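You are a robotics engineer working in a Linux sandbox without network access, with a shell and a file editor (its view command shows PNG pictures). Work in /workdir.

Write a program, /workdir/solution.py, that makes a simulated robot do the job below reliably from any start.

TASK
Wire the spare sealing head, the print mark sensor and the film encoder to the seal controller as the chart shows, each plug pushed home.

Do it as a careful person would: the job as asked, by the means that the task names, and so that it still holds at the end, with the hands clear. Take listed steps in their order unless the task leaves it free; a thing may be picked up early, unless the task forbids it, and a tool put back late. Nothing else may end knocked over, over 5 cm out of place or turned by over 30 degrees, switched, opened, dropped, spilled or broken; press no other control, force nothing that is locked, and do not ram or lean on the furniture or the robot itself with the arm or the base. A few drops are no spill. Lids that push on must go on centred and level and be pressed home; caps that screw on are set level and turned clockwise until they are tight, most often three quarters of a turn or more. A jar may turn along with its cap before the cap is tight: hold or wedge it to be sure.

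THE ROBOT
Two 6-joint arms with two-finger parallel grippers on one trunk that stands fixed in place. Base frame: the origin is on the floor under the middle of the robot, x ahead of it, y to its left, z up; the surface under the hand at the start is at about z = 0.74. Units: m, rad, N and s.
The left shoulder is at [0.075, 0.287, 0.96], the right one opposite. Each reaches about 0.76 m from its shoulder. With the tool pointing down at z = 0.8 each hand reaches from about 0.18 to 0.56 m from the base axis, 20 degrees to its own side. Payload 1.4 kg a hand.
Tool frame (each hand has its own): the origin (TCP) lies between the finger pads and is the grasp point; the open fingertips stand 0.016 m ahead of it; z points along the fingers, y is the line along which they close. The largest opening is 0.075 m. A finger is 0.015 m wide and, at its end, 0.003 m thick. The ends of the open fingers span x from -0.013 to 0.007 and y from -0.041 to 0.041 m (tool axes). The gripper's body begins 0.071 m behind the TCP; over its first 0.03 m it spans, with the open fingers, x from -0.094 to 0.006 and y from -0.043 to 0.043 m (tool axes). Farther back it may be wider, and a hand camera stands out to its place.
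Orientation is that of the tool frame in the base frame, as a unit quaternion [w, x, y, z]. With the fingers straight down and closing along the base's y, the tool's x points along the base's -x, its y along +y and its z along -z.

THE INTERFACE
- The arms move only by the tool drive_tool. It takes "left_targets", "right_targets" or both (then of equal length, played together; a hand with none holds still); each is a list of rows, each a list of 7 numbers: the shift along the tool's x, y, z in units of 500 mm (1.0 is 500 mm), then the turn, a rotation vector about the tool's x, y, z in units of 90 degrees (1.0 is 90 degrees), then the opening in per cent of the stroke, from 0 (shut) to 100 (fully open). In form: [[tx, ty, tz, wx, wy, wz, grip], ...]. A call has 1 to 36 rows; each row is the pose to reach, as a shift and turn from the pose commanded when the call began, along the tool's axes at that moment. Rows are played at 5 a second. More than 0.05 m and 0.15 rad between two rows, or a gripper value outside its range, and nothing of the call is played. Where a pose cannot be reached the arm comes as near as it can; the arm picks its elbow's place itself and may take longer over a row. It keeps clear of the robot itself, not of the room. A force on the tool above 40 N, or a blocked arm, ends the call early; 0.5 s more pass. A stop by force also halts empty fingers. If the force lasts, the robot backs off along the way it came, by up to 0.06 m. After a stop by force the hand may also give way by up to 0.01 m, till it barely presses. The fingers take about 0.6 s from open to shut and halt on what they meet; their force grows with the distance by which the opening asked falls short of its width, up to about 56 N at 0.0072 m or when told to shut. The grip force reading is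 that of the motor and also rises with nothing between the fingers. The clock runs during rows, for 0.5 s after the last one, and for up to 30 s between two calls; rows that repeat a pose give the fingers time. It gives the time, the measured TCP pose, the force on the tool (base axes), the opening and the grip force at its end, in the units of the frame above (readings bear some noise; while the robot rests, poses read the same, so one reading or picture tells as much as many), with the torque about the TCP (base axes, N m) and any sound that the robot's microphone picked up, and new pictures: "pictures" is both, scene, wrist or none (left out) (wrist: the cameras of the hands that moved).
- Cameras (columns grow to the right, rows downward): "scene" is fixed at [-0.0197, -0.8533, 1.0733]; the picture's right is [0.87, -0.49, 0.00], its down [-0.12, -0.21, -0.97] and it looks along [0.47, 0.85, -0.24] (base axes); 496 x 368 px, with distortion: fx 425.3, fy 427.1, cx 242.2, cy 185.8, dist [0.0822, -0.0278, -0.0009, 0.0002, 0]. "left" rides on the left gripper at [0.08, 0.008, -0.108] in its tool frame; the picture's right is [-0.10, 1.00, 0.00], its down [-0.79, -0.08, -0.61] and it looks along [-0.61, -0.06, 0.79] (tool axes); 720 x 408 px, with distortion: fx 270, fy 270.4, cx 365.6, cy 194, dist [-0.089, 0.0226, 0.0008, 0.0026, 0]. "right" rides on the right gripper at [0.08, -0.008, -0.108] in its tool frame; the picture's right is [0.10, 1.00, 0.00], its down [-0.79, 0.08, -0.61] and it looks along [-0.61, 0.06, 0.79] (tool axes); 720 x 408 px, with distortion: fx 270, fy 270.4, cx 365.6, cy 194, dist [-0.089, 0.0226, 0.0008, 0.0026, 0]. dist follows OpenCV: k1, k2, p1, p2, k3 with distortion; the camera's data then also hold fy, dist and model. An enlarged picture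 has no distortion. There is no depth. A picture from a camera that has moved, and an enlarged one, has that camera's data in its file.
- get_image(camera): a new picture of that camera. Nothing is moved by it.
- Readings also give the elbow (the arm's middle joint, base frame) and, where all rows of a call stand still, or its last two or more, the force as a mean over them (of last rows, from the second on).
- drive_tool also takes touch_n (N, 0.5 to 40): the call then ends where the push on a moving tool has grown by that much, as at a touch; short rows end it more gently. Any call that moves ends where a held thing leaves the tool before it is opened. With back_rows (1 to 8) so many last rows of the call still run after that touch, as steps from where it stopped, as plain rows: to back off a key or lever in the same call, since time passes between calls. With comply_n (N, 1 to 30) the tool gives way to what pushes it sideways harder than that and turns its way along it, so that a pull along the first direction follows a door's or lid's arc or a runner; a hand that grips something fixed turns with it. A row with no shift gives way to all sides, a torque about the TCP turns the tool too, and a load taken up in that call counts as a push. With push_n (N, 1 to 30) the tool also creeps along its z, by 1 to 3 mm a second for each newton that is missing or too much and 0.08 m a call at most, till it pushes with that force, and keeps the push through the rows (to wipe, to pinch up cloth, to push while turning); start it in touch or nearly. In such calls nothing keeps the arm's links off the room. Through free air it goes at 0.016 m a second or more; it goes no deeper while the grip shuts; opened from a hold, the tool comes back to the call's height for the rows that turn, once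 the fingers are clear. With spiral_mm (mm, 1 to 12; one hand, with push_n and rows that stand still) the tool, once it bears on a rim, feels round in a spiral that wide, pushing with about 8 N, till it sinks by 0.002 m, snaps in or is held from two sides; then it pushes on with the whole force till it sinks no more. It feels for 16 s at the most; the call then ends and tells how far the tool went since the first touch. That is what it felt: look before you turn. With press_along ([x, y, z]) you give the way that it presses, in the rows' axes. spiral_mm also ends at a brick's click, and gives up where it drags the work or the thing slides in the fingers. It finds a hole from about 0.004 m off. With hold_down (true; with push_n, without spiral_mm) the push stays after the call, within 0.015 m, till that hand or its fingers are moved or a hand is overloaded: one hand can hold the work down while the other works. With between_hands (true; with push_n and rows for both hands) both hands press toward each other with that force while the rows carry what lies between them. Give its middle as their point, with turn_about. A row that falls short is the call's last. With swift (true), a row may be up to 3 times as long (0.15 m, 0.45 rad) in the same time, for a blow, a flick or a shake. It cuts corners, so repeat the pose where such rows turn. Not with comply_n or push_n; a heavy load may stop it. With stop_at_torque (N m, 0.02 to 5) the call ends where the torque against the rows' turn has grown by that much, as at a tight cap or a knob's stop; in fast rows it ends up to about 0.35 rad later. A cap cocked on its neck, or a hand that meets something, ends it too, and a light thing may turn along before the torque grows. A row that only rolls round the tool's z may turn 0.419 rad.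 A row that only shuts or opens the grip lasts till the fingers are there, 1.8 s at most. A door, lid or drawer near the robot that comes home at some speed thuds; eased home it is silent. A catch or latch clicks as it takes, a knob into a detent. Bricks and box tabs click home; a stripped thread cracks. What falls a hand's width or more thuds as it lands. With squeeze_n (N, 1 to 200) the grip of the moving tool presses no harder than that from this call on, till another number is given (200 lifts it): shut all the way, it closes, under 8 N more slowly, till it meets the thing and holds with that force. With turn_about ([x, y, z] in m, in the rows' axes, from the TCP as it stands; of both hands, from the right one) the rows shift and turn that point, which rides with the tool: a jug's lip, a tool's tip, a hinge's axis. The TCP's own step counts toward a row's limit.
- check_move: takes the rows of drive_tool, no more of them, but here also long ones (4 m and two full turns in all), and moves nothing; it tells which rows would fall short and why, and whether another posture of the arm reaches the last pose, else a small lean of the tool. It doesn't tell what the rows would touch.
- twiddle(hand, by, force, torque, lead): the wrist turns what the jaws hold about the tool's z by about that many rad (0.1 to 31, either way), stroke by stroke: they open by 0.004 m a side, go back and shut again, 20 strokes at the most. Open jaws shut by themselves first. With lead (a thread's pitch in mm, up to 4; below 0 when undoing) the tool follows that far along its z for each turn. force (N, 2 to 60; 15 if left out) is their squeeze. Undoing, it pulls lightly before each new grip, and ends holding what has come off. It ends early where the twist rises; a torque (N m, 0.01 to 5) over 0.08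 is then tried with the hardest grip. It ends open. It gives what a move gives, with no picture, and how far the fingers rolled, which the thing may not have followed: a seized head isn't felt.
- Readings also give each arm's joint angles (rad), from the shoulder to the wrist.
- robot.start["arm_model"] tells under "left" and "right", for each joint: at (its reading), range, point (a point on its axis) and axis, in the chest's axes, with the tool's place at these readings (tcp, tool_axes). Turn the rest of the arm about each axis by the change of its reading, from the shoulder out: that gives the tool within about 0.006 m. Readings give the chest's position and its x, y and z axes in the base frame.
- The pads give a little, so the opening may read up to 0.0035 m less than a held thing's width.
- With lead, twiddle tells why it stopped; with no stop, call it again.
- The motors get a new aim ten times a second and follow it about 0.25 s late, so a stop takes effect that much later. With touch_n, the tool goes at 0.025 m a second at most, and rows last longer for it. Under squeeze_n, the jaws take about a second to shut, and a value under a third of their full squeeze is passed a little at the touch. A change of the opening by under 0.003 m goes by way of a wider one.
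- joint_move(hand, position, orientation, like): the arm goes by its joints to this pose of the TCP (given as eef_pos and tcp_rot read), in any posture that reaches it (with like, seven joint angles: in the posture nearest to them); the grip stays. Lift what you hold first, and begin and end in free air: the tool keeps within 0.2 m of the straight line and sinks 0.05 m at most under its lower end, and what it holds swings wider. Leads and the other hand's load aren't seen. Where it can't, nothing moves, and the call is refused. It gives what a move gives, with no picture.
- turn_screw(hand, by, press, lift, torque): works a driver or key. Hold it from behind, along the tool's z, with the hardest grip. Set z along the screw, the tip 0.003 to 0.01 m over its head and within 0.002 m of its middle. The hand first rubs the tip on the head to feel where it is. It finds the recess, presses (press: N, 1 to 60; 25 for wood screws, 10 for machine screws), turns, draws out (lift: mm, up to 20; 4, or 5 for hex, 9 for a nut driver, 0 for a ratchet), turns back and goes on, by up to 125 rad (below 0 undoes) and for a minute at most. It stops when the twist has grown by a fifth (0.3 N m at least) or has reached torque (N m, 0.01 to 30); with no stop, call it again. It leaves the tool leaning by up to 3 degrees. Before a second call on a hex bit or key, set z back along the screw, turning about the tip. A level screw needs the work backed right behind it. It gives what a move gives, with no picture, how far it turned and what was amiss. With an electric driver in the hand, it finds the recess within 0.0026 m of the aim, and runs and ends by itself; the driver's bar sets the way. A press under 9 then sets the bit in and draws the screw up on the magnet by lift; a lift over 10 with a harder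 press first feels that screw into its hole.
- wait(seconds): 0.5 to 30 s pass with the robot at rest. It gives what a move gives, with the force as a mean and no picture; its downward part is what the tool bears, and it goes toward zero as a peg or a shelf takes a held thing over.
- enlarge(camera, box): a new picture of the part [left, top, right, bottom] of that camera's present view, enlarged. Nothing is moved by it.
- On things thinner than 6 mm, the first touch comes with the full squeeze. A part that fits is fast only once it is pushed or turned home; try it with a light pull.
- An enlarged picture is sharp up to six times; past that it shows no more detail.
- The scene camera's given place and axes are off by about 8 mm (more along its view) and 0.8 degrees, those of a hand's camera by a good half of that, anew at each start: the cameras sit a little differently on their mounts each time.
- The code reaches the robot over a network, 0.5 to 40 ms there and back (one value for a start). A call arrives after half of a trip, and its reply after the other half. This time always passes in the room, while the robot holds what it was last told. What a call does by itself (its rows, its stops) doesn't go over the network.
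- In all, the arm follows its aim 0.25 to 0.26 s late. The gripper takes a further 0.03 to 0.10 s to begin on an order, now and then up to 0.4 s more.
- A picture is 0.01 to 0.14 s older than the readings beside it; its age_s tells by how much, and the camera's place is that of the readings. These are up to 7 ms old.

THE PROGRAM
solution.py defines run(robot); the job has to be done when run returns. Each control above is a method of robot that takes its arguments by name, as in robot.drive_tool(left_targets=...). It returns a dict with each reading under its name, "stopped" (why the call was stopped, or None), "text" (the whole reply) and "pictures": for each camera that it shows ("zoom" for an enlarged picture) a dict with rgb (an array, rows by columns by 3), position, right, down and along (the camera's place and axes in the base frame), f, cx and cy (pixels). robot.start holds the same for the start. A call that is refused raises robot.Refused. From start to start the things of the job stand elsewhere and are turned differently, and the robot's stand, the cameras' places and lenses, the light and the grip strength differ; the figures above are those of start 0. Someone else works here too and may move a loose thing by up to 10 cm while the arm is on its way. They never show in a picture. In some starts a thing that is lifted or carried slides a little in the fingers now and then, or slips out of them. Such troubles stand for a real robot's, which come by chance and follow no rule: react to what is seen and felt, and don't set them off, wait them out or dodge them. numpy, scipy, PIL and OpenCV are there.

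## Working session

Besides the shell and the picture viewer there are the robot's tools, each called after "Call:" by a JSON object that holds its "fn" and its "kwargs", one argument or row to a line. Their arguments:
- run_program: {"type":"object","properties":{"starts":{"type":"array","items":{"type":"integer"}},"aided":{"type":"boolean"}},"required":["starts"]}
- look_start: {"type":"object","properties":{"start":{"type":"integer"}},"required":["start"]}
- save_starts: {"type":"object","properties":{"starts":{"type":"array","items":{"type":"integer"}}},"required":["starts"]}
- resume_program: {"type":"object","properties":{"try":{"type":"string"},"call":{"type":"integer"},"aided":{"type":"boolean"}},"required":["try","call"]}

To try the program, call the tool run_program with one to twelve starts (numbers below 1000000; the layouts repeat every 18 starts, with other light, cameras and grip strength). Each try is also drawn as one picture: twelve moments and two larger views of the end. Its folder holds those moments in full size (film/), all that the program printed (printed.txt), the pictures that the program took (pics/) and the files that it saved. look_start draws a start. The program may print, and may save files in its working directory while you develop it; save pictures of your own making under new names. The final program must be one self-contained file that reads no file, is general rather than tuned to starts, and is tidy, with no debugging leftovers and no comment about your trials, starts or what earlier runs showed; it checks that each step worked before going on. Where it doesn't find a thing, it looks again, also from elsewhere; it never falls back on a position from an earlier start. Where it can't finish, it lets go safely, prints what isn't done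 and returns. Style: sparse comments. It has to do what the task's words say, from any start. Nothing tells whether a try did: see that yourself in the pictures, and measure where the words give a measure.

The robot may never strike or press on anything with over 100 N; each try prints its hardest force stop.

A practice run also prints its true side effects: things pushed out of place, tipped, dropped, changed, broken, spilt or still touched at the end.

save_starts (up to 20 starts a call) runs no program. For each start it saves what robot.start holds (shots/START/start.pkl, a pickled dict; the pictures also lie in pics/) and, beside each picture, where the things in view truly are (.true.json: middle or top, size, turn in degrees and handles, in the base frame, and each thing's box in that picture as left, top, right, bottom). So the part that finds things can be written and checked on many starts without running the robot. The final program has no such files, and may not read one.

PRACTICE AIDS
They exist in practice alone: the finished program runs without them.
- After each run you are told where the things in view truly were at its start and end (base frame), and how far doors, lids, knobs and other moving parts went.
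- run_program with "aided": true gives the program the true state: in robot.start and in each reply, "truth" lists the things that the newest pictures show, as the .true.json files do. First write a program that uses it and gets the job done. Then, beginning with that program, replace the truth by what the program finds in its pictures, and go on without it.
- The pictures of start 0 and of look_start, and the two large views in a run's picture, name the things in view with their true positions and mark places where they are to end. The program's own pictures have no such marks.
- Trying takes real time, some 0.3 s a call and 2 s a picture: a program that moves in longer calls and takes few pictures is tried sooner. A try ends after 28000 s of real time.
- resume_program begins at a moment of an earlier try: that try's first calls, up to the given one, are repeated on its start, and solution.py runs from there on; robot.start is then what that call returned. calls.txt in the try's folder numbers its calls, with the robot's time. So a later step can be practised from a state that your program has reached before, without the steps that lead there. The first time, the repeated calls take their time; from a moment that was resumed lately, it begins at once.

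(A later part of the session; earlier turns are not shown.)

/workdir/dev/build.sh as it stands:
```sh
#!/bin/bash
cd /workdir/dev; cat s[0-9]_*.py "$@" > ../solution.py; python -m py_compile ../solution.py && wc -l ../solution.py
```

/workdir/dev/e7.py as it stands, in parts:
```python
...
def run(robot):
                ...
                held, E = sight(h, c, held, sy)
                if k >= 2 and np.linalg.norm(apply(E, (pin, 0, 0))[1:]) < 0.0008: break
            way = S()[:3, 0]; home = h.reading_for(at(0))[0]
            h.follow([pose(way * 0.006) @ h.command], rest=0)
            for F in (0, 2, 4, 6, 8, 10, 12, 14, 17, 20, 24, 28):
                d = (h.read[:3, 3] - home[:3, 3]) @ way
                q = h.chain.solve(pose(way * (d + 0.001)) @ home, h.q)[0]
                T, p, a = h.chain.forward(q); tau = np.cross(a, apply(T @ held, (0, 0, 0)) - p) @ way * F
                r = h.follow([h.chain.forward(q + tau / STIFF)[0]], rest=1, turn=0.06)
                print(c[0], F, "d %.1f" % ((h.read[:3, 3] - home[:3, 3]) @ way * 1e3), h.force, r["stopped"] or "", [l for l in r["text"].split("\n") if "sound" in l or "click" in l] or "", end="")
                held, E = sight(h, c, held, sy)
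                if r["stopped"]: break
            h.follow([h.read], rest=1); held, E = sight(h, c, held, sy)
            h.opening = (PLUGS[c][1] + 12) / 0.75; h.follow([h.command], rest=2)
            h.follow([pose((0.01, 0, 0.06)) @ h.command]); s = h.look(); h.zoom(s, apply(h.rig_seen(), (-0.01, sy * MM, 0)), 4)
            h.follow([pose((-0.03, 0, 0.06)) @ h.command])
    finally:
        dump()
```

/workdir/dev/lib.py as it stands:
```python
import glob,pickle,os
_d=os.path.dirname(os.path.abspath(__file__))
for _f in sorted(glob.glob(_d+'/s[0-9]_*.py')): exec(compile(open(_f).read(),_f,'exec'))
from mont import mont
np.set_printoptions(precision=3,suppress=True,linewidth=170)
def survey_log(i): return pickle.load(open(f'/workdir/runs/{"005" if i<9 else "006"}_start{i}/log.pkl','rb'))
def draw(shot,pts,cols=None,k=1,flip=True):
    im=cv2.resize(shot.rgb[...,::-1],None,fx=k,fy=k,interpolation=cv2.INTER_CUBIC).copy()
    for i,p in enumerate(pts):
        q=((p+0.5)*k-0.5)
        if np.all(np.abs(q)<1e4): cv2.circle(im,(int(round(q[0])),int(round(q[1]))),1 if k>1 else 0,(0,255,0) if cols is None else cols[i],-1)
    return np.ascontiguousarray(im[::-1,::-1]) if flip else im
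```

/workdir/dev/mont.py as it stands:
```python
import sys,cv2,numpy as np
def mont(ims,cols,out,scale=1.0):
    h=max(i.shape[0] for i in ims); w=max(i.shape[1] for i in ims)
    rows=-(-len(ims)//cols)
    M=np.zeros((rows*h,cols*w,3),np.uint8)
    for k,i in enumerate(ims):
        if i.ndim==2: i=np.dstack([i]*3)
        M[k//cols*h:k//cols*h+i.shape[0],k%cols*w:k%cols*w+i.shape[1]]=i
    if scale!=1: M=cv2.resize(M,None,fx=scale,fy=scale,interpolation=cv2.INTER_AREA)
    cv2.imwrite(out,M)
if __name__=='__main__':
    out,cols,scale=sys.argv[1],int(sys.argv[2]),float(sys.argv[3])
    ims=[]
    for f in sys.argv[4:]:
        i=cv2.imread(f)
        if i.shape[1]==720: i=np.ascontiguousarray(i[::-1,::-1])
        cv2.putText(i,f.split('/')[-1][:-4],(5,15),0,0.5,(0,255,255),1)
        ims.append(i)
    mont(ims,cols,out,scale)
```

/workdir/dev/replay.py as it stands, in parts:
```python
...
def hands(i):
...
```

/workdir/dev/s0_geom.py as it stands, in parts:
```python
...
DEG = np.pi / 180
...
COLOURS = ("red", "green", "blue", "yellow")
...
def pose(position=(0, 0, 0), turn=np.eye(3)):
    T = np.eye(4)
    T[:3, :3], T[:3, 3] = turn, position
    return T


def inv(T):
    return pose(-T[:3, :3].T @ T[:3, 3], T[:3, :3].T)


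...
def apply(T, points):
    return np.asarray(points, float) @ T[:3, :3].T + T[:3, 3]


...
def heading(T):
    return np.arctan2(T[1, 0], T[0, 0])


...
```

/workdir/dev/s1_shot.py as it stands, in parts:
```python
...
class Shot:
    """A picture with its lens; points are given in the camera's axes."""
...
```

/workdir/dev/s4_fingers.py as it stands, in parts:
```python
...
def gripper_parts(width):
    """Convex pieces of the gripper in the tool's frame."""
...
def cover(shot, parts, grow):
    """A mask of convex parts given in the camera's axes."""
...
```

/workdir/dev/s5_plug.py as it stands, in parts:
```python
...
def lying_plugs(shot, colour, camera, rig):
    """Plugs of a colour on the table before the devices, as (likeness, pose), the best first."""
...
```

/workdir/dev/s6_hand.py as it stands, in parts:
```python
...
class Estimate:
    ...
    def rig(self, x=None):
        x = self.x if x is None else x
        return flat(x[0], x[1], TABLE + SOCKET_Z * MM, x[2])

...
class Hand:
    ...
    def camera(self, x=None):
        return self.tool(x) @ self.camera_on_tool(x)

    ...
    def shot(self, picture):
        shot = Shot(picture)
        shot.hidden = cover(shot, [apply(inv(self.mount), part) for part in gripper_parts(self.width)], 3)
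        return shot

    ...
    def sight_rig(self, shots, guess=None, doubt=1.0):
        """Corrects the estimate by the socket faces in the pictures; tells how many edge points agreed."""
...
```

```bash
cd /workdir/dev; sed -e 's/for hi, c, sy, sgn in .*/for hi, c, sy, sgn in ((0, "red", 295, 1),):/' -e 's/for F in (0, 2.*/for F in (3, 6, 9, 12, 15, 18, 21, 24, 27, 30, 34):/' -e 's/rest=1, turn=0.06)/rest=0, turn=0.06)/' -e 's/\[l for l in r\["text"\].*or "", end/r.get("heard", ""), r[h.name + "_ft_torque"], end/' -e 's/if r\["stopped"\]: break/if r["stopped"] or "heard" in r: break/' e7.py > e9.py; ./build.sh d_log.py e_common.py e9.py
```

```text
854 ../solution.py
```

Call:
{"fn": "run_program", "kwargs": {
  "starts": [0],
  "aided": true
}}

```text
start 0: the program ran to its end; ended at 73 s after 63 calls; force stops 0; side effects: none; picture: runs/013_start0/film.png
truly, at the start (base frame, m): green probe lead middle [0.413, 0.049, 0.743]; green plug middle [0.4, 0.276, 0.747], turned 4.0 degrees; green plug middle [0.421, -0.178, 0.747], turned -179.0 degrees; red heater lead middle [0.322, 0.066, 0.744]; red plug middle [0.302, 0.294, 0.748], turned 4.0 degrees; red plug middle [0.376, -0.156, 0.748], turned -157.0 degrees; blue encoder lead middle [0.334, -0.174, 0.743]; blue plug middle [0.352, 0.052, 0.747], turned -9.0 degrees; blue plug middle [0.327, -0.401, 0.747], turned 178.0 degrees; yellow eye lead middle [0.434, -0.159, 0.743]; yellow plug middle [0.442, 0.065, 0.747], turned -2.0 degrees; yellow plug middle [0.424, -0.383, 0.747], turned 176.0 degrees
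truly, at the end (base frame, m): green probe lead middle [0.413, 0.049, 0.743]; green plug middle [0.4, 0.276, 0.747], turned 4.0 degrees; green plug middle [0.421, -0.178, 0.747], turned -179.0 degrees; red heater lead middle [0.354, 0.075, 0.752]; red plug middle [0.462, 0.235, 0.778], turned -90.0 degrees; red plug middle [0.373, -0.145, 0.748], turned -162.0 degrees; blue encoder lead middle [0.334, -0.174, 0.743]; blue plug middle [0.352, 0.052, 0.747], turned -8.0 degrees; blue plug middle [0.327, -0.401, 0.747], turned 178.0 degrees; yellow eye lead middle [0.434, -0.159, 0.743]; yellow plug middle [0.442, 0.065, 0.747], turned -2.0 degrees; yellow plug middle [0.424, -0.383, 0.747], turned 176.0 degrees
left [-0.9 -4.   2.8] mm [0.2 0.1 0. ] deg True 922 [ 0.4761 -0.0699 -0.0476]
right [-1.  -0.6  5.7] mm [0.1 0.1 0.1] deg True 1154 [ 0.4855 -0.0652 -0.0101]
plug red 0.83 0.80 [306.6 305.5 746.6] mm [ 0.8 -0.3 94. ] deg
held 0.0329 0.7605633802816901 [-1.  -0.1  0.4] mm [ 0.1  0.  -0.7] deg
   slip [-0.1  0.1 -0.1] mm [-0.   0.2  0.4] deg 0.75 365 | tip [-17.4  -0.3  -1.6] [-0.1  0.6  0.6]
   slip [ 0.  0. -0.] mm [-0.   0.1  0.1] deg 0.74 358 | tip [-8.5 -1.1  0.8] [-0.1 -0.2 -0.1]
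   slip [ 0.  0. -0.] mm [-0.   0.   0.1] deg 0.70 350 | tip [-5.5 -1.2  0.7] [-0.2 -0.1 -0.1]
   slip [ 0.  0. -0.] mm [-0.  0.  0.] deg 0.70 337 | tip [-3.2  0.7  0.7] [-0.2 -0.1  0. ]
   slip [-0.1 -0.   0. ] mm [ 0.1  0.  -0. ] deg 0.66 333 | tip [-1.9  0.3  0.5] [-0.   0.3  0. ]
r 3 d -13.8 [-2.4  0.2 -2.3]   [-0.02, 0.13, 0.02]   slip [-0.2  0.1  0.2] mm [ 0.1 -0.3  0.2] deg 0.48 322 | tip [4.6 0.1 0.2] [ 0.  -0.6  0.3]
r 6 d -9.2 [-3.3  1.6 -4.1]   [-0.01, 0.17, 0.07]   slip [-0.1  0.1  0. ] mm [-0.1 -0.   0.2] deg 0.54 321 | tip [8.3 0.1 0.3] [-0.2 -0.9  0.5]
r 9 d -4.1 [-6.9  0.8 -1.2]   [-0.01, 0.13, 0.03]   slip [0. 0. 0.] mm [ 0.1 -0.1  0. ] deg 0.53 307 | tip [12.6  0.2  0.4] [ 0.1 -1.2  0.6]
r 12 d -1.5 [-10.4  -0.7  -3.3]   [-0.08, 0.17, 0.09]   slip [-0.  0. -0.] mm [0.1 0.  0. ] deg 0.53 298 | tip [14.3  0.3  0.4] [ 0.2 -0.2  0.7]
r 15 d -0.4 [ 2.1 -1.2 -1.9] stopped in row 2 (left hand): the arm was blocked; the commanded pose is now the measured one snap [0.02, 0.15, -0.04]   slip [ 0.1 -0.   0. ] mm [ 0.  -0.1 -0.1] deg 0.56 297 | tip [18.5  0.3  0.5] [ 0.1 -0.3  0.6]
   slip [-0.  0.  0.] mm [0. 0. 0.] deg 0.56 288 | tip [18.6  0.2  0.4] [ 0.2 -0.3  0.6]
```

```bash
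cd /workdir/dev; cat > t16.py <<'E'
from replay import *
import lib
for i in range(18):
    L,est,Hs=hands(i); txt=''; found={}
    for h,H in Hs.items():
        s=H.shot(L[1][2]['pictures'][h]); H.sight_rig([s])
        for c in COLOURS:
            for lk,P in lying_plugs(s,c,H.camera(),est.rig()):
                R=inv(est.rig())@P@pose((-0.016,0,0)); k=c[0]+('0' if heading(R)>0 else '1')
                if lk>found.get(k,(0,))[0]: found[k]=(lk,R)
    print('%2d'%i,' '.join('%s(%3d,%4d,%4d)'%(k,-found[k][1][0,3]*1e3,found[k][1][1,3]*1e3,heading(found[k][1])/DEG) for k in ('r1','g1','y0','b0','r0','g0','y1','b1') if k in found))
L=pickle.load(open('/workdir/runs/008_start0/log.pkl','rb')); _,est,Hs=hands(0); H=Hs['left']; out=[]
lib.FINGER=((0, -6, 3.1), (26, -30, 7.5), (44, -46, 14), (76, -82, 28))
for k,w in ((24,0.0324),(27,0.016),(43,0.045),(16,0.075)):
    s=Shot(L[k][2]['pictures']['left']); m=cover(s,[apply(inv(H.mount),p) for p in gripper_parts(w)],0)
    im=cv2.convertScaleAbs(s.rgb[...,::-1],alpha=1.6); cv2.drawContours(im,cv2.findContours(m,cv2.RETR_LIST,cv2.CHAIN_APPROX_NONE)[0],-1,(0,255,255),1); out.append(im[::-1,::-1][:280,130:580])
mont(out,2,'../my/m.png',1.5)
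E
python t16.py
```

```text
 0 r1( 99, -92, -66) g1( 53,-120, -90) y0( 31, 126,  83) b0(125, 111,  83) r0(172, 353,  95) g0( 74, 335,  95) y1( 50,-326, -90) b1(147,-342, -90)
 1 r1(130,-103, -96) g1( 28,-128, -78) y0(126, 200,  89) b0(209, 103, 101) r0( 43, 343,  77) g0(100, 320,  95) y1(110,-253, -84) b1(134,-344, -78)
 2 r1(134, -90, -97) g1( 57,-228, -91) y0(113, 100, 100) b0(187, 263,  94) r0( 63, 359,  82) g0( 35, 224,  88) y1( 56,-348, -79) b1(171,-189, -85)
 3 r1(143,-123, -89) g1( 36,-111, -89) y0( 93, 142,  96) b0(186, 175,  96) r0(118, 330,  84) g0( 34, 342,  90) y1( 30,-308, -83) b1(162,-278, -89)
 4 r1(137,-167, -79) g1( 43,-185, -97) y0( 29,  86,  88) r0(186, 286,  94) g0( 57, 270,  88) y1( 33,-368, -85) b1(179,-251, -85)
 5 r1(127,-110, -82) g1( 44,-179, -88) y0( 22, 144,  61) b0(184, 138,  85) r0(184, 338,  97) g0(116, 265,  97) y1( 99,-297, -88) b1(211,-315, -94)
 6 r1(169,-100,-100) g1( 41,-176, -76) y0(112, 126,  85) b0(184, 168,  85) r0(130, 350,  85) g0(110, 271,  97) y1(141,-327, -94)
 7 r1(146,-119, -94) g1( 45,-279, -88) y0(125, 159,  91) b0(107, 257,  91) r0(116, 332,  73) g0( 46, 170,  85) y1(108,-295, -88) b1( 37,-186, -76)
 8 r1(116,-159, -73) g1( 38,-228, -85) y0(117, 195,  83) b0(123,  76, 100) r0(199, 291,  94) g0( 36, 226,  89) y1(157,-256, -97) b1( 23,-366, -73)
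 9 r1(132, -69, -88) g1( 64,-105, -88) y0( 74, 232,  97) b0(207,  70,  97) r0(123, 387,  85) g0( 60, 343,  91) y1( 29,-214, -82) b1(129,-380, -82)
10 r1(170,-105,-104) g1( 59,-157, -92) y0( 86, 219,  81) r0(144, 346,  87) g0( 42, 296,  87) y1(141,-231, -98) b1(205,-174, -86)
11 r1(165,-177, -85) g1( 24,-102, -73) y0( 25, 103,  82) b0(129, 102,  88) r0(181, 274,  94) g0( 81, 344,  94) y1( 66,-351, -91) b1(150,-354, -91)
12 r1(129,-124, -88) g1( 53,-178, -94) y0( 27, 135,  85) b0(212, 170,  96) r0(109, 327,  84) g0( 48, 271,  84) y1( 43,-318, -88) b1(154,-281, -82)
13 r1(137,-167, -87) g1( 24,-177, -69) y0(117,  92,  92) b0(185, 257,  86) r0(133, 287,  86) g0( 80, 270,  86) y1( 81,-360, -81) b1(208,-196, -93)
14 r1(132,-156, -84) g1( 27,-169, -84) y0(107, 204,  95) b0(182, 160,  83) r0(138, 295,  89) g0( 64, 282,  95) y1( 41,-249, -78) b1(218,-296, -96)
15 r1(186,-184,-101) g1( 63,-278, -89) y0(106, 182,  90) b0(213, 168,  90) r0(120, 264,  84) g0( 61, 176,  90) y1(133,-266, -89) b1(207,-287, -89)
16 r1(171,-138,-108) g1( 61,-116, -90) y0(176, 190,  95) b0(201,  72, 101) r0(159, 311,  95) g0( 52, 336,  89) y1(108,-257, -78) b1(131,-381, -78)
17 r1(216,-147,-108) g1( 36,-170, -84) y0(112, 155,  95) b0(185, 147,  95) r0(114, 293,  83) g0( 65, 282,  89) y1( 83,-296, -84) b1(143,-303, -84)
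```

View /workdir/my/m.png

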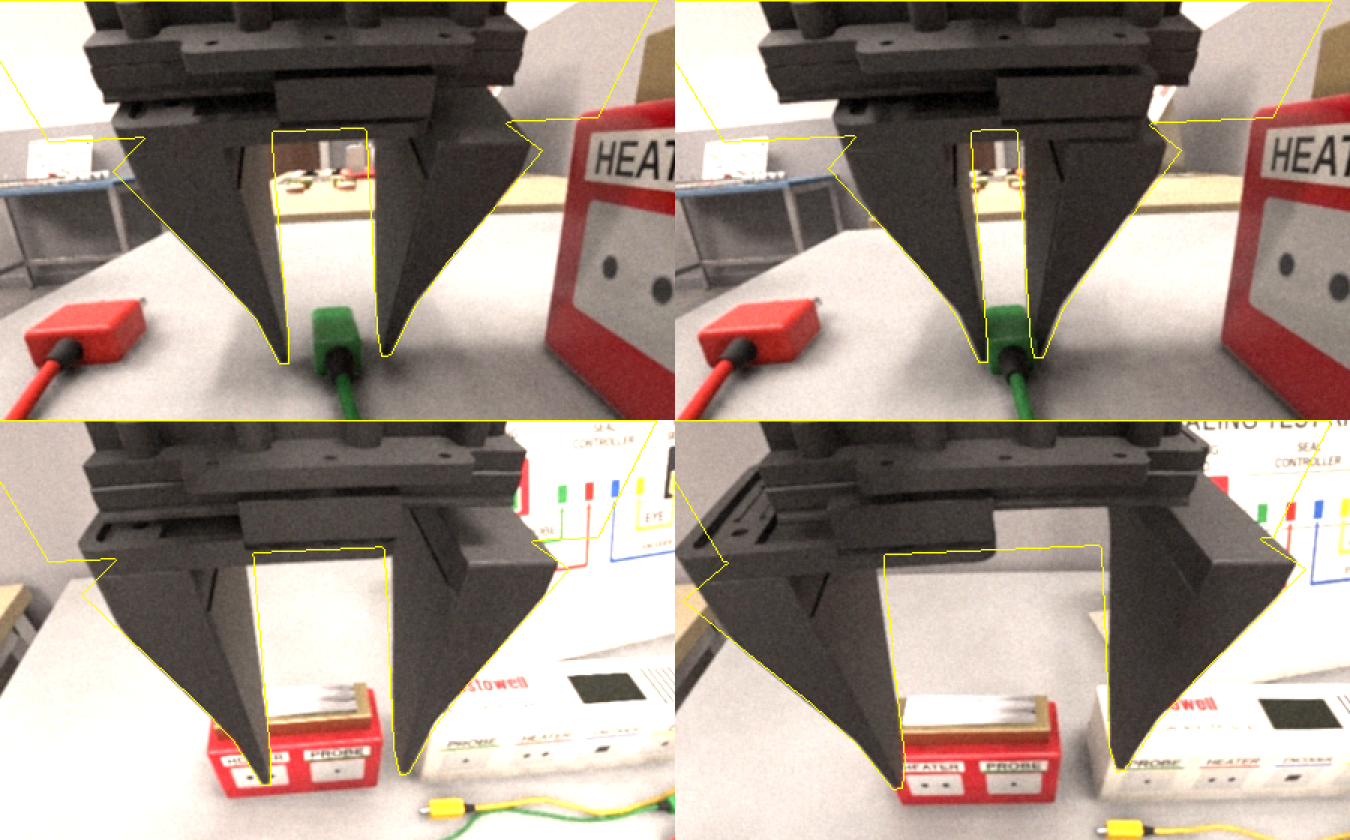

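```bash
cd /workdir/dev && ls -la && wc -l s[0-9]_*.py e_common.py e7.py e9.py d_log.py lib.py replay.py && cat s0_geom.py s1_shot.py
```

```text
total 364
drwxr-xr-x 2 agent agent 4096 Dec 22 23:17 .
drwxr-xr-x 9 agent agent 4096 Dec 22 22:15 ..
-rw-r--r-- 1 agent agent 3130 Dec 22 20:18 base.py
-rwxr-xr-x 1 agent agent  128 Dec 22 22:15 build.sh
-rw-r--r-- 1 agent agent 9455 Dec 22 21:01 cal0.pkl
-rw-r--r-- 1 agent agent 1343 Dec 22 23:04 d_log.py
-rw-r--r-- 1 agent agent 1278 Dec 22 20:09 e1.py
-rw-r--r-- 1 agent agent 1429 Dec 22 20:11 e2.py
-rw-r--r-- 1 agent agent  423 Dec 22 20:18 e3.py
-rw-r--r-- 1 agent agent  843 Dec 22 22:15 e4.py
-rw-r--r-- 1 agent agent 3864 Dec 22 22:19 e5.py
-rw-r--r-- 1 agent agent 2017 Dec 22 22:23 e6.py
-rw-r--r-- 1 agent agent 2380 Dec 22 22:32 e7.py
-rw-r--r-- 1 agent agent  756 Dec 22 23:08 e8.py
-rw-r--r-- 1 agent agent 2299 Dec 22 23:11 e9.py
-rw-r--r-- 1 agent agent 3346 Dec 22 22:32 e_common.py
-rw-r--r-- 1 agent agent  463 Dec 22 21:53 est0.pkl
-rw-r--r-- 1 agent agent  463 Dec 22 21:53 est1.pkl
-rw-r--r-- 1 agent agent  463 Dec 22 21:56 est10.pkl
-rw-r--r-- 1 agent agent  463 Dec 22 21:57 est11.pkl
-rw-r--r-- 1 agent agent  463 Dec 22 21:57 est12.pkl
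-rw-r--r-- 1 agent agent  463 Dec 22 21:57 est13.pkl
-rw-r--r-- 1 agent agent  463 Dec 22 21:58 est14.pkl
-rw-r--r-- 1 agent agent  463 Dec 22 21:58 est15.pkl
-rw-r--r-- 1 agent agent  463 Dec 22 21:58 est16.pkl
-rw-r--r-- 1 agent agent  463 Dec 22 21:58 est17.pkl
-rw-r--r-- 1 agent agent  463 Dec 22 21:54 est2.pkl
-rw-r--r-- 1 agent agent  463 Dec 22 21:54 est3.pkl
-rw-r--r-- 1 agent agent  463 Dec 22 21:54 est4.pkl
-rw-r--r-- 1 agent agent  463 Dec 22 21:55 est5.pkl
-rw-r--r-- 1 agent agent  463 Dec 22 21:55 est6.pkl
-rw-r--r-- 1 agent agent  463 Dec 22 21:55 est7.pkl
-rw-r--r-- 1 agent agent  463 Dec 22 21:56 est8.pkl
-rw-r--r-- 1 agent agent  463 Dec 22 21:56 est9.pkl
-rw-r--r-- 1 agent agent  747 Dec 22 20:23 lib.py
-rw-r--r-- 1 agent agent  794 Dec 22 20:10 mont.py
-rw-r--r-- 1 agent agent  457 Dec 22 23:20 mount0.pkl
-rw-r--r-- 1 agent agent  457 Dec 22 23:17 mount1.pkl
-rw-r--r-- 1 agent agent  457 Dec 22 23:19 mount10.pkl
-rw-r--r-- 1 agent agent  457 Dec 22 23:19 mount11.pkl
-rw-r--r-- 1 agent agent  457 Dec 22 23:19 mount12.pkl
-rw-r--r-- 1 agent agent  457 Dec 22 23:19 mount13.pkl
-rw-r--r-- 1 agent agent  457 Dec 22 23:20 mount14.pkl
-rw-r--r-- 1 agent agent  457 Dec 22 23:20 mount15.pkl
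-rw-r--r-- 1 agent agent  457 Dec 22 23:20 mount16.pkl
-rw-r--r-- 1 agent agent  457 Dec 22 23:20 mount17.pkl
-rw-r--r-- 1 agent agent  457 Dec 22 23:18 mount2.pkl
-rw-r--r-- 1 agent agent  457 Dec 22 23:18 mount3.pkl
-rw-r--r-- 1 agent agent  457 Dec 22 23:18 mount4.pkl
-rw-r--r-- 1 agent agent  457 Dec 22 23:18 mount5.pkl
-rw-r--r-- 1 agent agent  457 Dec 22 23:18 mount6.pkl
-rw-r--r-- 1 agent agent  457 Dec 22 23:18 mount7.pkl
-rw-r--r-- 1 agent agent  457 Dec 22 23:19 mount8.pkl
-rw-r--r-- 1 agent agent  457 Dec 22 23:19 mount9.pkl
-rw-r--r-- 1 agent agent 1547 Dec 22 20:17 rect.py
-rw-r--r-- 1 agent agent 1215 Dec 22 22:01 replay.py
-rw-r--r-- 1 agent agent 6109 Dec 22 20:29 rig0.pkl
-rw-r--r-- 1 agent agent 6109 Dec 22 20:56 rig1.pkl
-rw-r--r-- 1 agent agent 1650 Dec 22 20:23 s0_geom.py
-rw-r--r-- 1 agent agent 4683 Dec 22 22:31 s1_shot.py
-rw-r--r-- 1 agent agent 5011 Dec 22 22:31 s2_rig.py
-rw-r--r-- 1 agent agent 2280 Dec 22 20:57 s3_kin.py
-rw-r--r-- 1 agent agent 3326 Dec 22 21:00 s4_fingers.py
-rw-r--r-- 1 agent agent 9023 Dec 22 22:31 s5_plug.py
-rw-r--r-- 1 agent agent 8470 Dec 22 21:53 s6_hand.py
-rw-r--r-- 1 agent agent  356 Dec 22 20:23 t1.py
-rw-r--r-- 1 agent agent 1020 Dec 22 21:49 t10.py
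-rw-r--r-- 1 agent agent  513 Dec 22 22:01 t11.py
-rw-r--r-- 1 agent agent 1005 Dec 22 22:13 t12.py
-rw-r--r-- 1 agent agent 2406 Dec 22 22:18 t13.py
-rw-r--r-- 1 agent agent  874 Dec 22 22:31 t14.py
-rw-r--r-- 1 agent agent 1198 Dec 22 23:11 t15.py
-rw-r--r-- 1 agent agent 1164 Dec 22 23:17 t16.py
-rw-r--r-- 1 agent agent 2270 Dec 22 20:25 t2.py
-rw-r--r-- 1 agent agent 3487 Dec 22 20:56 t3.py
-rw-r--r-- 1 agent agent 1759 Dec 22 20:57 t4.py
-rw-r--r-- 1 agent agent 2174 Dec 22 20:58 t5.py
-rw-r--r-- 1 agent agent  573 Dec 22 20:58 t6.py
-rw-r--r-- 1 agent agent 3133 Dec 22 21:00 t7.py
-rw-r--r-- 1 agent agent 1888 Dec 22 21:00 t8.py
-rw-r--r-- 1 agent agent 1130 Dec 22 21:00 t9.py
   72 s0_geom.py
   89 s1_shot.py
   96 s2_rig.py
   46 s3_kin.py
   70 s4_fingers.py
  164 s5_plug.py
  184 s6_hand.py
   65 e_common.py
   37 e7.py
   37 e9.py
   31 d_log.py
   12 lib.py
   28 replay.py
  931 total
"""Wires the sealing head, the mark sensor and the encoder to the seal controller.

The arms' readings are degrees off, so every step is steered by the hand's camera:
edge models of the socket faces, the plugs and the fingertips are fitted to its pictures.
"""
import cv2
import numpy as np
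from scipy.spatial.transform import Rotation

TABLE = 0.74
MM = 0.001
DEG = np.pi / 180
HANDS = ("left", "right")
COLOURS = ("red", "green", "blue", "yellow")


# ---------------------------------------------------------------- poses

def rot(vector):
    return cv2.Rodrigues(np.array(vector, float))[0]


def rotvec(matrix):
    return Rotation.from_matrix(matrix).as_rotvec()


def pose(position=(0, 0, 0), turn=np.eye(3)):
    T = np.eye(4)
    T[:3, :3], T[:3, 3] = turn, position
    return T


def inv(T):
    return pose(-T[:3, :3].T @ T[:3, 3], T[:3, :3].T)


def twist(x):
    return pose(x[:3], rot(x[3:6]))


def untwist(T):
    return np.r_[T[:3, 3], rotvec(T[:3, :3])]


def flat(x, y, z, yaw):
    return pose((x, y, z), rot((0, 0, yaw)))


def apply(T, points):
    return np.asarray(points, float) @ T[:3, :3].T + T[:3, 3]


def unit(v):
    return v / (np.linalg.norm(v, axis=-1, keepdims=True) + 1e-12)


def heading(T):
    return np.arctan2(T[1, 0], T[0, 0])


def wrap(angle):
    return (angle + np.pi) % (2 * np.pi) - np.pi


def leaning(tilt):
    """The tool's axes with the fingers pointing down and, by tilt, along +x."""
    return rot((0, -tilt, 0)) @ np.diag([-1.0, 1.0, -1.0])


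def jacobian(function, x, step=1e-5):
    y = function(x)
    return y, np.stack([(function(x + step * e) - y) / step for e in np.eye(len(x))], -1)


# ---------------------------------------------------------------- pictures

class Shot:
    """A picture with its lens; points are given in the camera's axes."""

    def __init__(self, picture):
        self.rgb = picture["rgb"]
        self.image = cv2.GaussianBlur(self.rgb.astype(np.float32), (0, 0), 0.7)
        self.light = cv2.GaussianBlur((self.rgb.astype(np.float32) / 255) ** 2.2, (0, 0), 0.7)
        self.size = np.array(self.rgb.shape[1::-1])
        self.f = np.array([picture["f"], picture.get("fy", picture["f"])])
        self.centre = np.array([picture["cx"], picture["cy"]])
        self.dist = np.array(picture.get("dist", np.zeros(5)), float)
        self.hidden = np.zeros(self.rgb.shape[:2], np.uint8)
        axes = np.stack([picture[k] for k in ("right", "down", "along")], 1)
        self.read = pose(picture["position"], Rotation.from_matrix(axes).as_matrix())

    def pixels(self, points):
        depth = np.maximum(points[..., 2], 1e-3)
        x, y = np.clip(points[..., 0] / depth, -3, 3), np.clip(points[..., 1] / depth, -3, 3)
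        k1, k2, p1, p2, k3 = self.dist
        r = x * x + y * y
        g = 1 + r * (k1 + r * (k2 + r * k3))
        u = x * g + 2 * p1 * x * y + p2 * (r + 2 * x * x)
        v = y * g + 2 * p2 * x * y + p1 * (r + 2 * y * y)
        return np.stack([u, v], -1) * self.f + self.centre

    def rays(self, pixels):
        K = np.array([[self.f[0], 0, self.centre[0]], [0, self.f[1], self.centre[1]], [0, 0, 1]])
        xy = cv2.undistortPoints(np.array(pixels, float).reshape(-1, 1, 2), K, self.dist)[:, 0]
        return np.c_[xy, np.ones(len(xy))]

    def inside(self, pixels, margin=2):
        return np.all((pixels >= margin) & (pixels <= self.size - 1 - margin), -1)

    def open_at(self, pixels):
        return self.inside(pixels) & (self.sample(pixels, self.hidden) == 0)

    def sample(self, pixels, image=None):
        image = self.image if image is None else image
        count = pixels.size // 2
        grid = np.resize(pixels.astype(np.float32), (count // 1000 + 1, 1000, 2))
        out = cv2.remap(image, grid, None, cv2.INTER_LINEAR, borderMode=cv2.BORDER_REPLICATE)
        return out.reshape((-1,) + image.shape[2:])[:count].reshape(pixels.shape[:-1] + image.shape[2:])

    def profiles(self, points, ways, reach):
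        """Light along lines across model points, whose ways are their outward and tangent directions."""
        at = self.pixels(points)
        along = unit(self.pixels(points + 1e-4 * ways[:, 1]) - at)
        across = along[:, ::-1] * [1, -1]
        across *= np.sign(np.sum(across * (self.pixels(points + 1e-4 * ways[:, 0]) - at), 1))[:, None]
        line = at[:, None] + np.arange(-reach, reach + 1)[:, None] * across[:, None]
        return at, across, sum(self.sample(line + k * along[:, None], self.light) for k in (-1, 0, 1)) / 3

    def find_edges(self, points, ways, change, reach, least):
        """Seeks steps of the given colour from inside to outside: their pixels, directions and relative sizes."""
        at, across, profile = self.profiles(points, ways, reach + 2)
        step = np.einsum("nkc,nc->nk", profile[:, 2:] - profile[:, :-2], change)
        shift, size = best_peaks(step, 0.5 * step[:, 1:-1] / (profile[:, 2:-2].mean(2) + 0.01))
        return at + shift[:, None] * across, across, size * (size > least) * self.open_at(at)


def best_peaks(step, worth):
    """In each row the offset from the middle of the best peak, near ones preferred, and its worth."""
    reach = worth.shape[1] // 2
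    worth = worth * (step[:, 1:-1] >= step[:, :-2]) * (step[:, 1:-1] > step[:, 2:])
    best = np.argmax(worth * np.exp(-0.5 * (np.arange(-reach, reach + 1) / (reach + 0.5)) ** 2), 1)
    rows = np.arange(len(step))
    a, b, c = (step[rows, best + k] for k in range(3))
    return best - reach + np.clip(0.5 * (a - c) / np.minimum(a - 2 * b + c, -1e-9), -0.5, 0.5), worth[rows, best]


def fit_edges(measure, prior, reaches, start=None):
    """Robust least squares of unknowns with zero mean and the given covariance.

    measure(x, reach) gives a function of x for the pixel residuals, and their weights.
    """
    information = np.linalg.inv(prior)
    x = np.zeros(len(prior)) if start is None else start.copy()
    for reach in reaches:
        residuals, weights = measure(x, reach)
        for scale in (0.6, 0.35, 0.25):
            r, J = jacobian(residuals, x)
            w = weights / (1 + (r / max(0.6, scale * reach)) ** 2) ** 2
            H = J.T @ (J * w[:, None]) + information
            x = x - np.linalg.solve(H, J.T @ (w * r) + information @ x)
    return x, np.linalg.inv(H), np.where(weights > 0, residuals(x), np.inf)
```

```bash
cd /workdir/dev && cat s2_rig.py s3_kin.py s4_fingers.py
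```

```text
# ---------------------------------------------------------------- the devices

# The rig's frame lies on the controller's face at socket height: x into it, y to the left, z up. Sizes in mm.
SOCKET_Z = 37.5
PAINT = {"red": (160, 35, 35), "green": (40, 105, 55), "blue": (40, 75, 150), "yellow": (185, 140, 30),
         "white": (165, 163, 158), "plate": (140, 140, 140), "grey": (95, 97, 100), "black": (35, 35, 35)}
DEVICES = {
    "head": dict(paint="red", y=260, half=74, top=60, sockets={"red": 295, "green": 225}),
    "controller": dict(paint="white", y=0, half=146, top=40,
                       sockets={"green": 105, "red": 35, "blue": -35, "yellow": -105}),
    "sensor": dict(paint="black", y=-212, half=34, top=60, sockets={"yellow": -212}),
    "encoder": dict(paint="grey", y=-314.7, half=38, top=65, sockets={"blue": -314.7}),
}
HOLES = {"red": ((-9.5, 9.5), 3.1), "green": ((0,), 2.4), "yellow": ((0,), 3.45)}
SLOT = (6.8, 4.85)


def face_edges():
    """Edge points of the faces: places, outward and tangent directions, colour steps, least sizes."""
    rows = []

    def add(y, z, ny, nz, inner, outer):
        change = np.square(PAINT[outer]) - np.square(PAINT[inner])
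        size = np.linalg.norm(change)
        if size > 1000:
            rows.append((0, y * MM, z * MM, 0, ny, nz, 0, -nz, ny, *(change / size), min(0.08, size / 400000)))

    def oblong(y, half, low, high, inner, below, beside, above, inset=0.0):
        for t in np.linspace(inset + 1 - half, half - inset - 1, int(half * 0.6) + 1):
            if below:
                add(y + t, low, 0, -1, inner, below)
            if above:
                add(y + t, high, 0, 1, inner, above)
        for t in np.linspace(low + inset + 1, high - inset - 1, int((high - low) * 0.4) + 1):
            for side in (-1, 1):
                add(y + side * half, t, side, 0, inner, beside)

    for device in DEVICES.values():
        body = device["paint"]
        for colour, y in device["sockets"].items():
            oblong(y, 24, -15.8, 16.1, "plate", body, body, None, 2.5)
            oblong(y, 28, 18.2, 21.2, colour, body, body, "white")
            oblong(y, 28, 21.2, 33.85, "white", None, body, body)
            if colour == "blue":
                oblong(y, SLOT[0], -SLOT[1], SLOT[1], "black", "plate", "plate", "plate")
                continue
            centres, radius = HOLES[colour]
            for centre in centres:
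                for a in np.arange(12) * 30 * DEG:
                    add(y + centre + radius * np.cos(a), radius * np.sin(a), np.cos(a), np.sin(a), "black", "plate")
    rows = np.array(rows)
    return rows[:, :3], rows[:, 3:9].reshape(-1, 2, 3), rows[:, 9:12], rows[:, 12]


def relief(image, valid):
    """Local contrast of a face drawn at 2 mm a pixel, with the colours stressed."""
    image, valid = np.log(image + 12), valid.astype(np.float32)
    image = (image + 2 * (image - image.mean(2, keepdims=True))) * valid[..., None]
    fine, coarse = (cv2.GaussianBlur(image, (0, 0), s) / (cv2.GaussianBlur(valid, (0, 0), s)[..., None] + 1e-4)
                    for s in (1, 5))
    return (fine - coarse) * valid[..., None]


def face_drawing(device):
    y, z = np.meshgrid(np.arange(device["half"], -device["half"], -0.5) - 0.25, np.arange(36, -36, -0.5) - 0.25)
    image = np.zeros(y.shape + (3,), np.float32) + np.float32(PAINT[device["paint"]])
    for colour, middle in device["sockets"].items():
        d = np.abs(y + device["y"] - middle)
        image[(d < 24) & (np.abs(z) < 16)] = PAINT["plate"]
        image[(d < 28) & (z > 18) & (z < 34)] = PAINT["white"]
        image[(d < 28) & (z > 18) & (z < 21)] = PAINT[colour]
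        image[(d < (13 if colour == "yellow" else 23)) & (z > 23) & (z < 31)] = PAINT["grey"]
        if colour == "blue":
            image[(d < SLOT[0]) & (np.abs(z) < SLOT[1])] = PAINT["black"]
        else:
            image[np.hypot(d - HOLES[colour][0][-1], z) < HOLES[colour][1]] = PAINT["black"]
    image = cv2.resize(image, None, fx=0.25, fy=0.25, interpolation=cv2.INTER_AREA)
    return relief(image, np.ones(image.shape[:2]))


FACE_POINTS, FACE_WAYS, FACE_STEPS, FACE_LEAST = face_edges()
DRAWINGS = {name: face_drawing(device) for name, device in DEVICES.items()}


def match_face(shot, name, guess, wide, high):
    """Slides a device's face within its plane; gives the best likeness and the rig's pose in the camera."""
    drawing = DRAWINGS[name]
    rows, columns = drawing.shape[0] + 2 * high, drawing.shape[1] + 2 * wide
    y, z = np.meshgrid(DEVICES[name]["y"] + columns - 1 - 2 * np.arange(columns), rows - 1 - 2 * np.arange(rows))
    at = shot.pixels(apply(guess, np.stack([0 * y, y, z], -1) * MM))
    view = relief(shot.sample(at), shot.open_at(at))
    view += np.random.default_rng(0).normal(0, 0.02, view.shape).astype(np.float32)
    _, likeness, _, (i, j) = cv2.minMaxLoc(cv2.matchTemplate(view, drawing, cv2.TM_CCOEFF_NORMED))
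    return likeness, guess @ pose((0, 2 * (wide - i) * MM, 2 * (high - j) * MM))


# ---------------------------------------------------------------- arm kinematics

JOINTS = [0, 1, 3, 4, 5, 6]


class Chain:
    def __init__(self, model, chest):
        self.at = np.array(model["at"])[JOINTS]
        self.limits = np.array(model["range"])[JOINTS]
        self.points = apply(chest, np.array(model["point"])[JOINTS])
        self.axes = unit(np.array(model["axis"])[JOINTS] @ chest[:3, :3].T)
        self.tool = chest @ pose(model["tcp"], Rotation.from_matrix(np.array(model["tool_axes"]).T).as_matrix())

    def forward(self, q):
        """The tool's pose, and each joint's point and axis."""
        T, points, axes = np.eye(4), np.zeros((6, 3)), np.zeros((6, 3))
        for i in range(6):
            points[i], axes[i] = apply(T, self.points[i]), T[:3, :3] @ self.axes[i]
            R = rot(self.axes[i] * (q[i] - self.at[i]))
            T = T @ pose(self.points[i] - R @ self.points[i], R)
        return T @ self.tool, points, axes

    def solve(self, target, q):
        """Joint angles for a tool pose and their least distance from a limit (below 0: out of reach)."""
        q = np.array(q, float)
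        for _ in range(40):
            T, points, axes = self.forward(q)
            miss = np.r_[target[:3, 3] - T[:3, 3], 0.3 * rotvec(target[:3, :3] @ T[:3, :3].T)]
            if np.linalg.norm(miss) < 2e-4:
                room = np.minimum(q - self.limits[:, 0], self.limits[:, 1] - q)
                return q, min(room.min(), (2.95 - q[2]) / 2)
            J = np.r_[np.cross(axes, T[:3, 3] - points).T, 0.3 * axes.T]
            step = np.linalg.solve(J.T @ J + 1e-5 * np.eye(6), J.T @ miss)
            q += step * min(1, 0.4 / np.abs(step).max())
            q[2] = np.clip(q[2], 0.1, 3.05)
        return q, -1 - np.linalg.norm(miss)

    def loads(self, q):
        """Rough torques of the arm's weight about its joints (N m)."""
        T, points, axes = self.forward(q)
        masses = ((1, 1.2, (points[1] + points[2]) / 2), (2, 1.0, (points[2] + points[3]) / 2),
                  (3, 0.4, points[4]), (5, 0.9, apply(T, (-0.04, 0, -0.12))))
        return np.array([sum(axes[i] @ np.cross(centre - points[i], (0, 0, -9.8 * mass))
                             for link, mass, centre in masses if link >= i) for i in range(6)])


# ---------------------------------------------------------------- the fingers in the picture

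def on_finger(points, side, width):
    """Tool coordinates of (x, thickness, height over the tip) in mm."""
    x, thickness, height = np.array(points, float).T
    return np.stack([x * MM, side * (width / 2 + thickness * MM), (16 - height) * MM], -1)


def finger_edges(width):
    lines = (((6, 3.1, 1.5), (6, 7.3, 25), 10, (0, 1, 0)), ((6, 7.9, 28), (6, 13.8, 42), 6, (0, 1, 0)),
             ((6, 1.4, 0), (6, 2.5, 0), 4, (0, 0, 1)), ((3, 0, 0.2), (-3, 0, 0.2), 5, (0, 0, 1)),
             ((-7, 0, 2), (-29, 0.7, 25), 12, (-1, 0, 0.7)))
    points, ways = [], []
    for side in (-1, 1):
        for a, b, count, outward in lines:
            line = on_finger(np.linspace(a, b, count), side, width)
            points.append(line)
            ways += [[unit(np.multiply(outward, (1.0, side, 1))), unit(line[1] - line[0])]] * count
    return np.vstack(points), np.array(ways)


FINGER = ((0, -6, 3.1), (26, -30, 7.5), (44, -46, 15), (87, -94, 40))


def gripper_parts(width):
    """Convex pieces of the gripper in the tool's frame."""
    parts = [np.array([(x, y, z) for x in (-0.094, 0.008) for y in (-0.052, 0.052) for z in (-0.068, -0.1)])]
    for side in (-1, 1):
        for pair in zip(FINGER, FINGER[1:]):
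            corners = [(x, t, h) for h, front, thick in pair for x, t in ((6, 0), (6, thick), (front, 0), (front, 3))]
            parts.append(on_finger(corners, side, width))
    return parts


def cover(shot, parts, grow):
    """A mask of convex parts given in the camera's axes."""
    mask = np.zeros(shot.rgb.shape[:2], np.uint8)
    for corners in parts:
        dense = (corners[:, None] + corners[None]).reshape(-1, 3) / 2
        dense = dense[dense[:, 2] > 0.02]
        if len(dense) > 2:
            cv2.fillConvexPoly(mask, cv2.convexHull(np.clip(shot.pixels(dense), -9e3, 9e3).astype(np.int32)), 1)
    return cv2.dilate(mask, np.ones((2 * grow + 1,) * 2, np.uint8))


def find_mount(wide, close, given, width):
    """The camera's true pose on the tool, from the fingers' outline; None if that is not seen."""
    points, ways = finger_edges(width)
    tool = inv(given)
    seen, turned = apply(tool, points), ways @ tool[:3, :3].T
    brighter = np.full((len(points), 3), 3 ** -0.5)
    normal = wide.find_edges(seen, turned, brighter, 1, 0)[1]
    steps = np.arange(-18, 19) * MM
    shifts = np.stack(np.meshgrid(steps[3:-3], steps[3:-3], steps[::2]), -1).reshape(-1, 3)
    at, grey = wide.pixels(seen + shifts[:, None]), np.log(wide.image.mean(2) + 20)
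    contrast = np.minimum(wide.sample(at + 1.5 * normal, grey) - wide.sample(at - 1.5 * normal, grey), 0.6)
    start = np.r_[shifts[contrast.mean(1).argmax()] @ tool[:3, :3], 0, 0, 0]

    def measure(x, reach):
        T = tool @ twist(x)
        found, across, size = close.find_edges(apply(T, points), ways @ T[:3, :3].T, brighter, reach, 0.1)
        return (lambda x: np.sum((close.pixels(apply(tool @ twist(x), points)) - found) * across, 1),
                np.minimum(size / 0.25, 1))

    x, _, misses = fit_edges(measure, np.diag([0.006 ** 2] * 3 + [0.006 ** 2] * 3), (6, 4, 3, 2), start)
    if min(np.mean(np.abs(half) < 0.7) for half in np.split(misses, 2)) < 0.3:
        return None
    return inv(tool @ twist(x))
```

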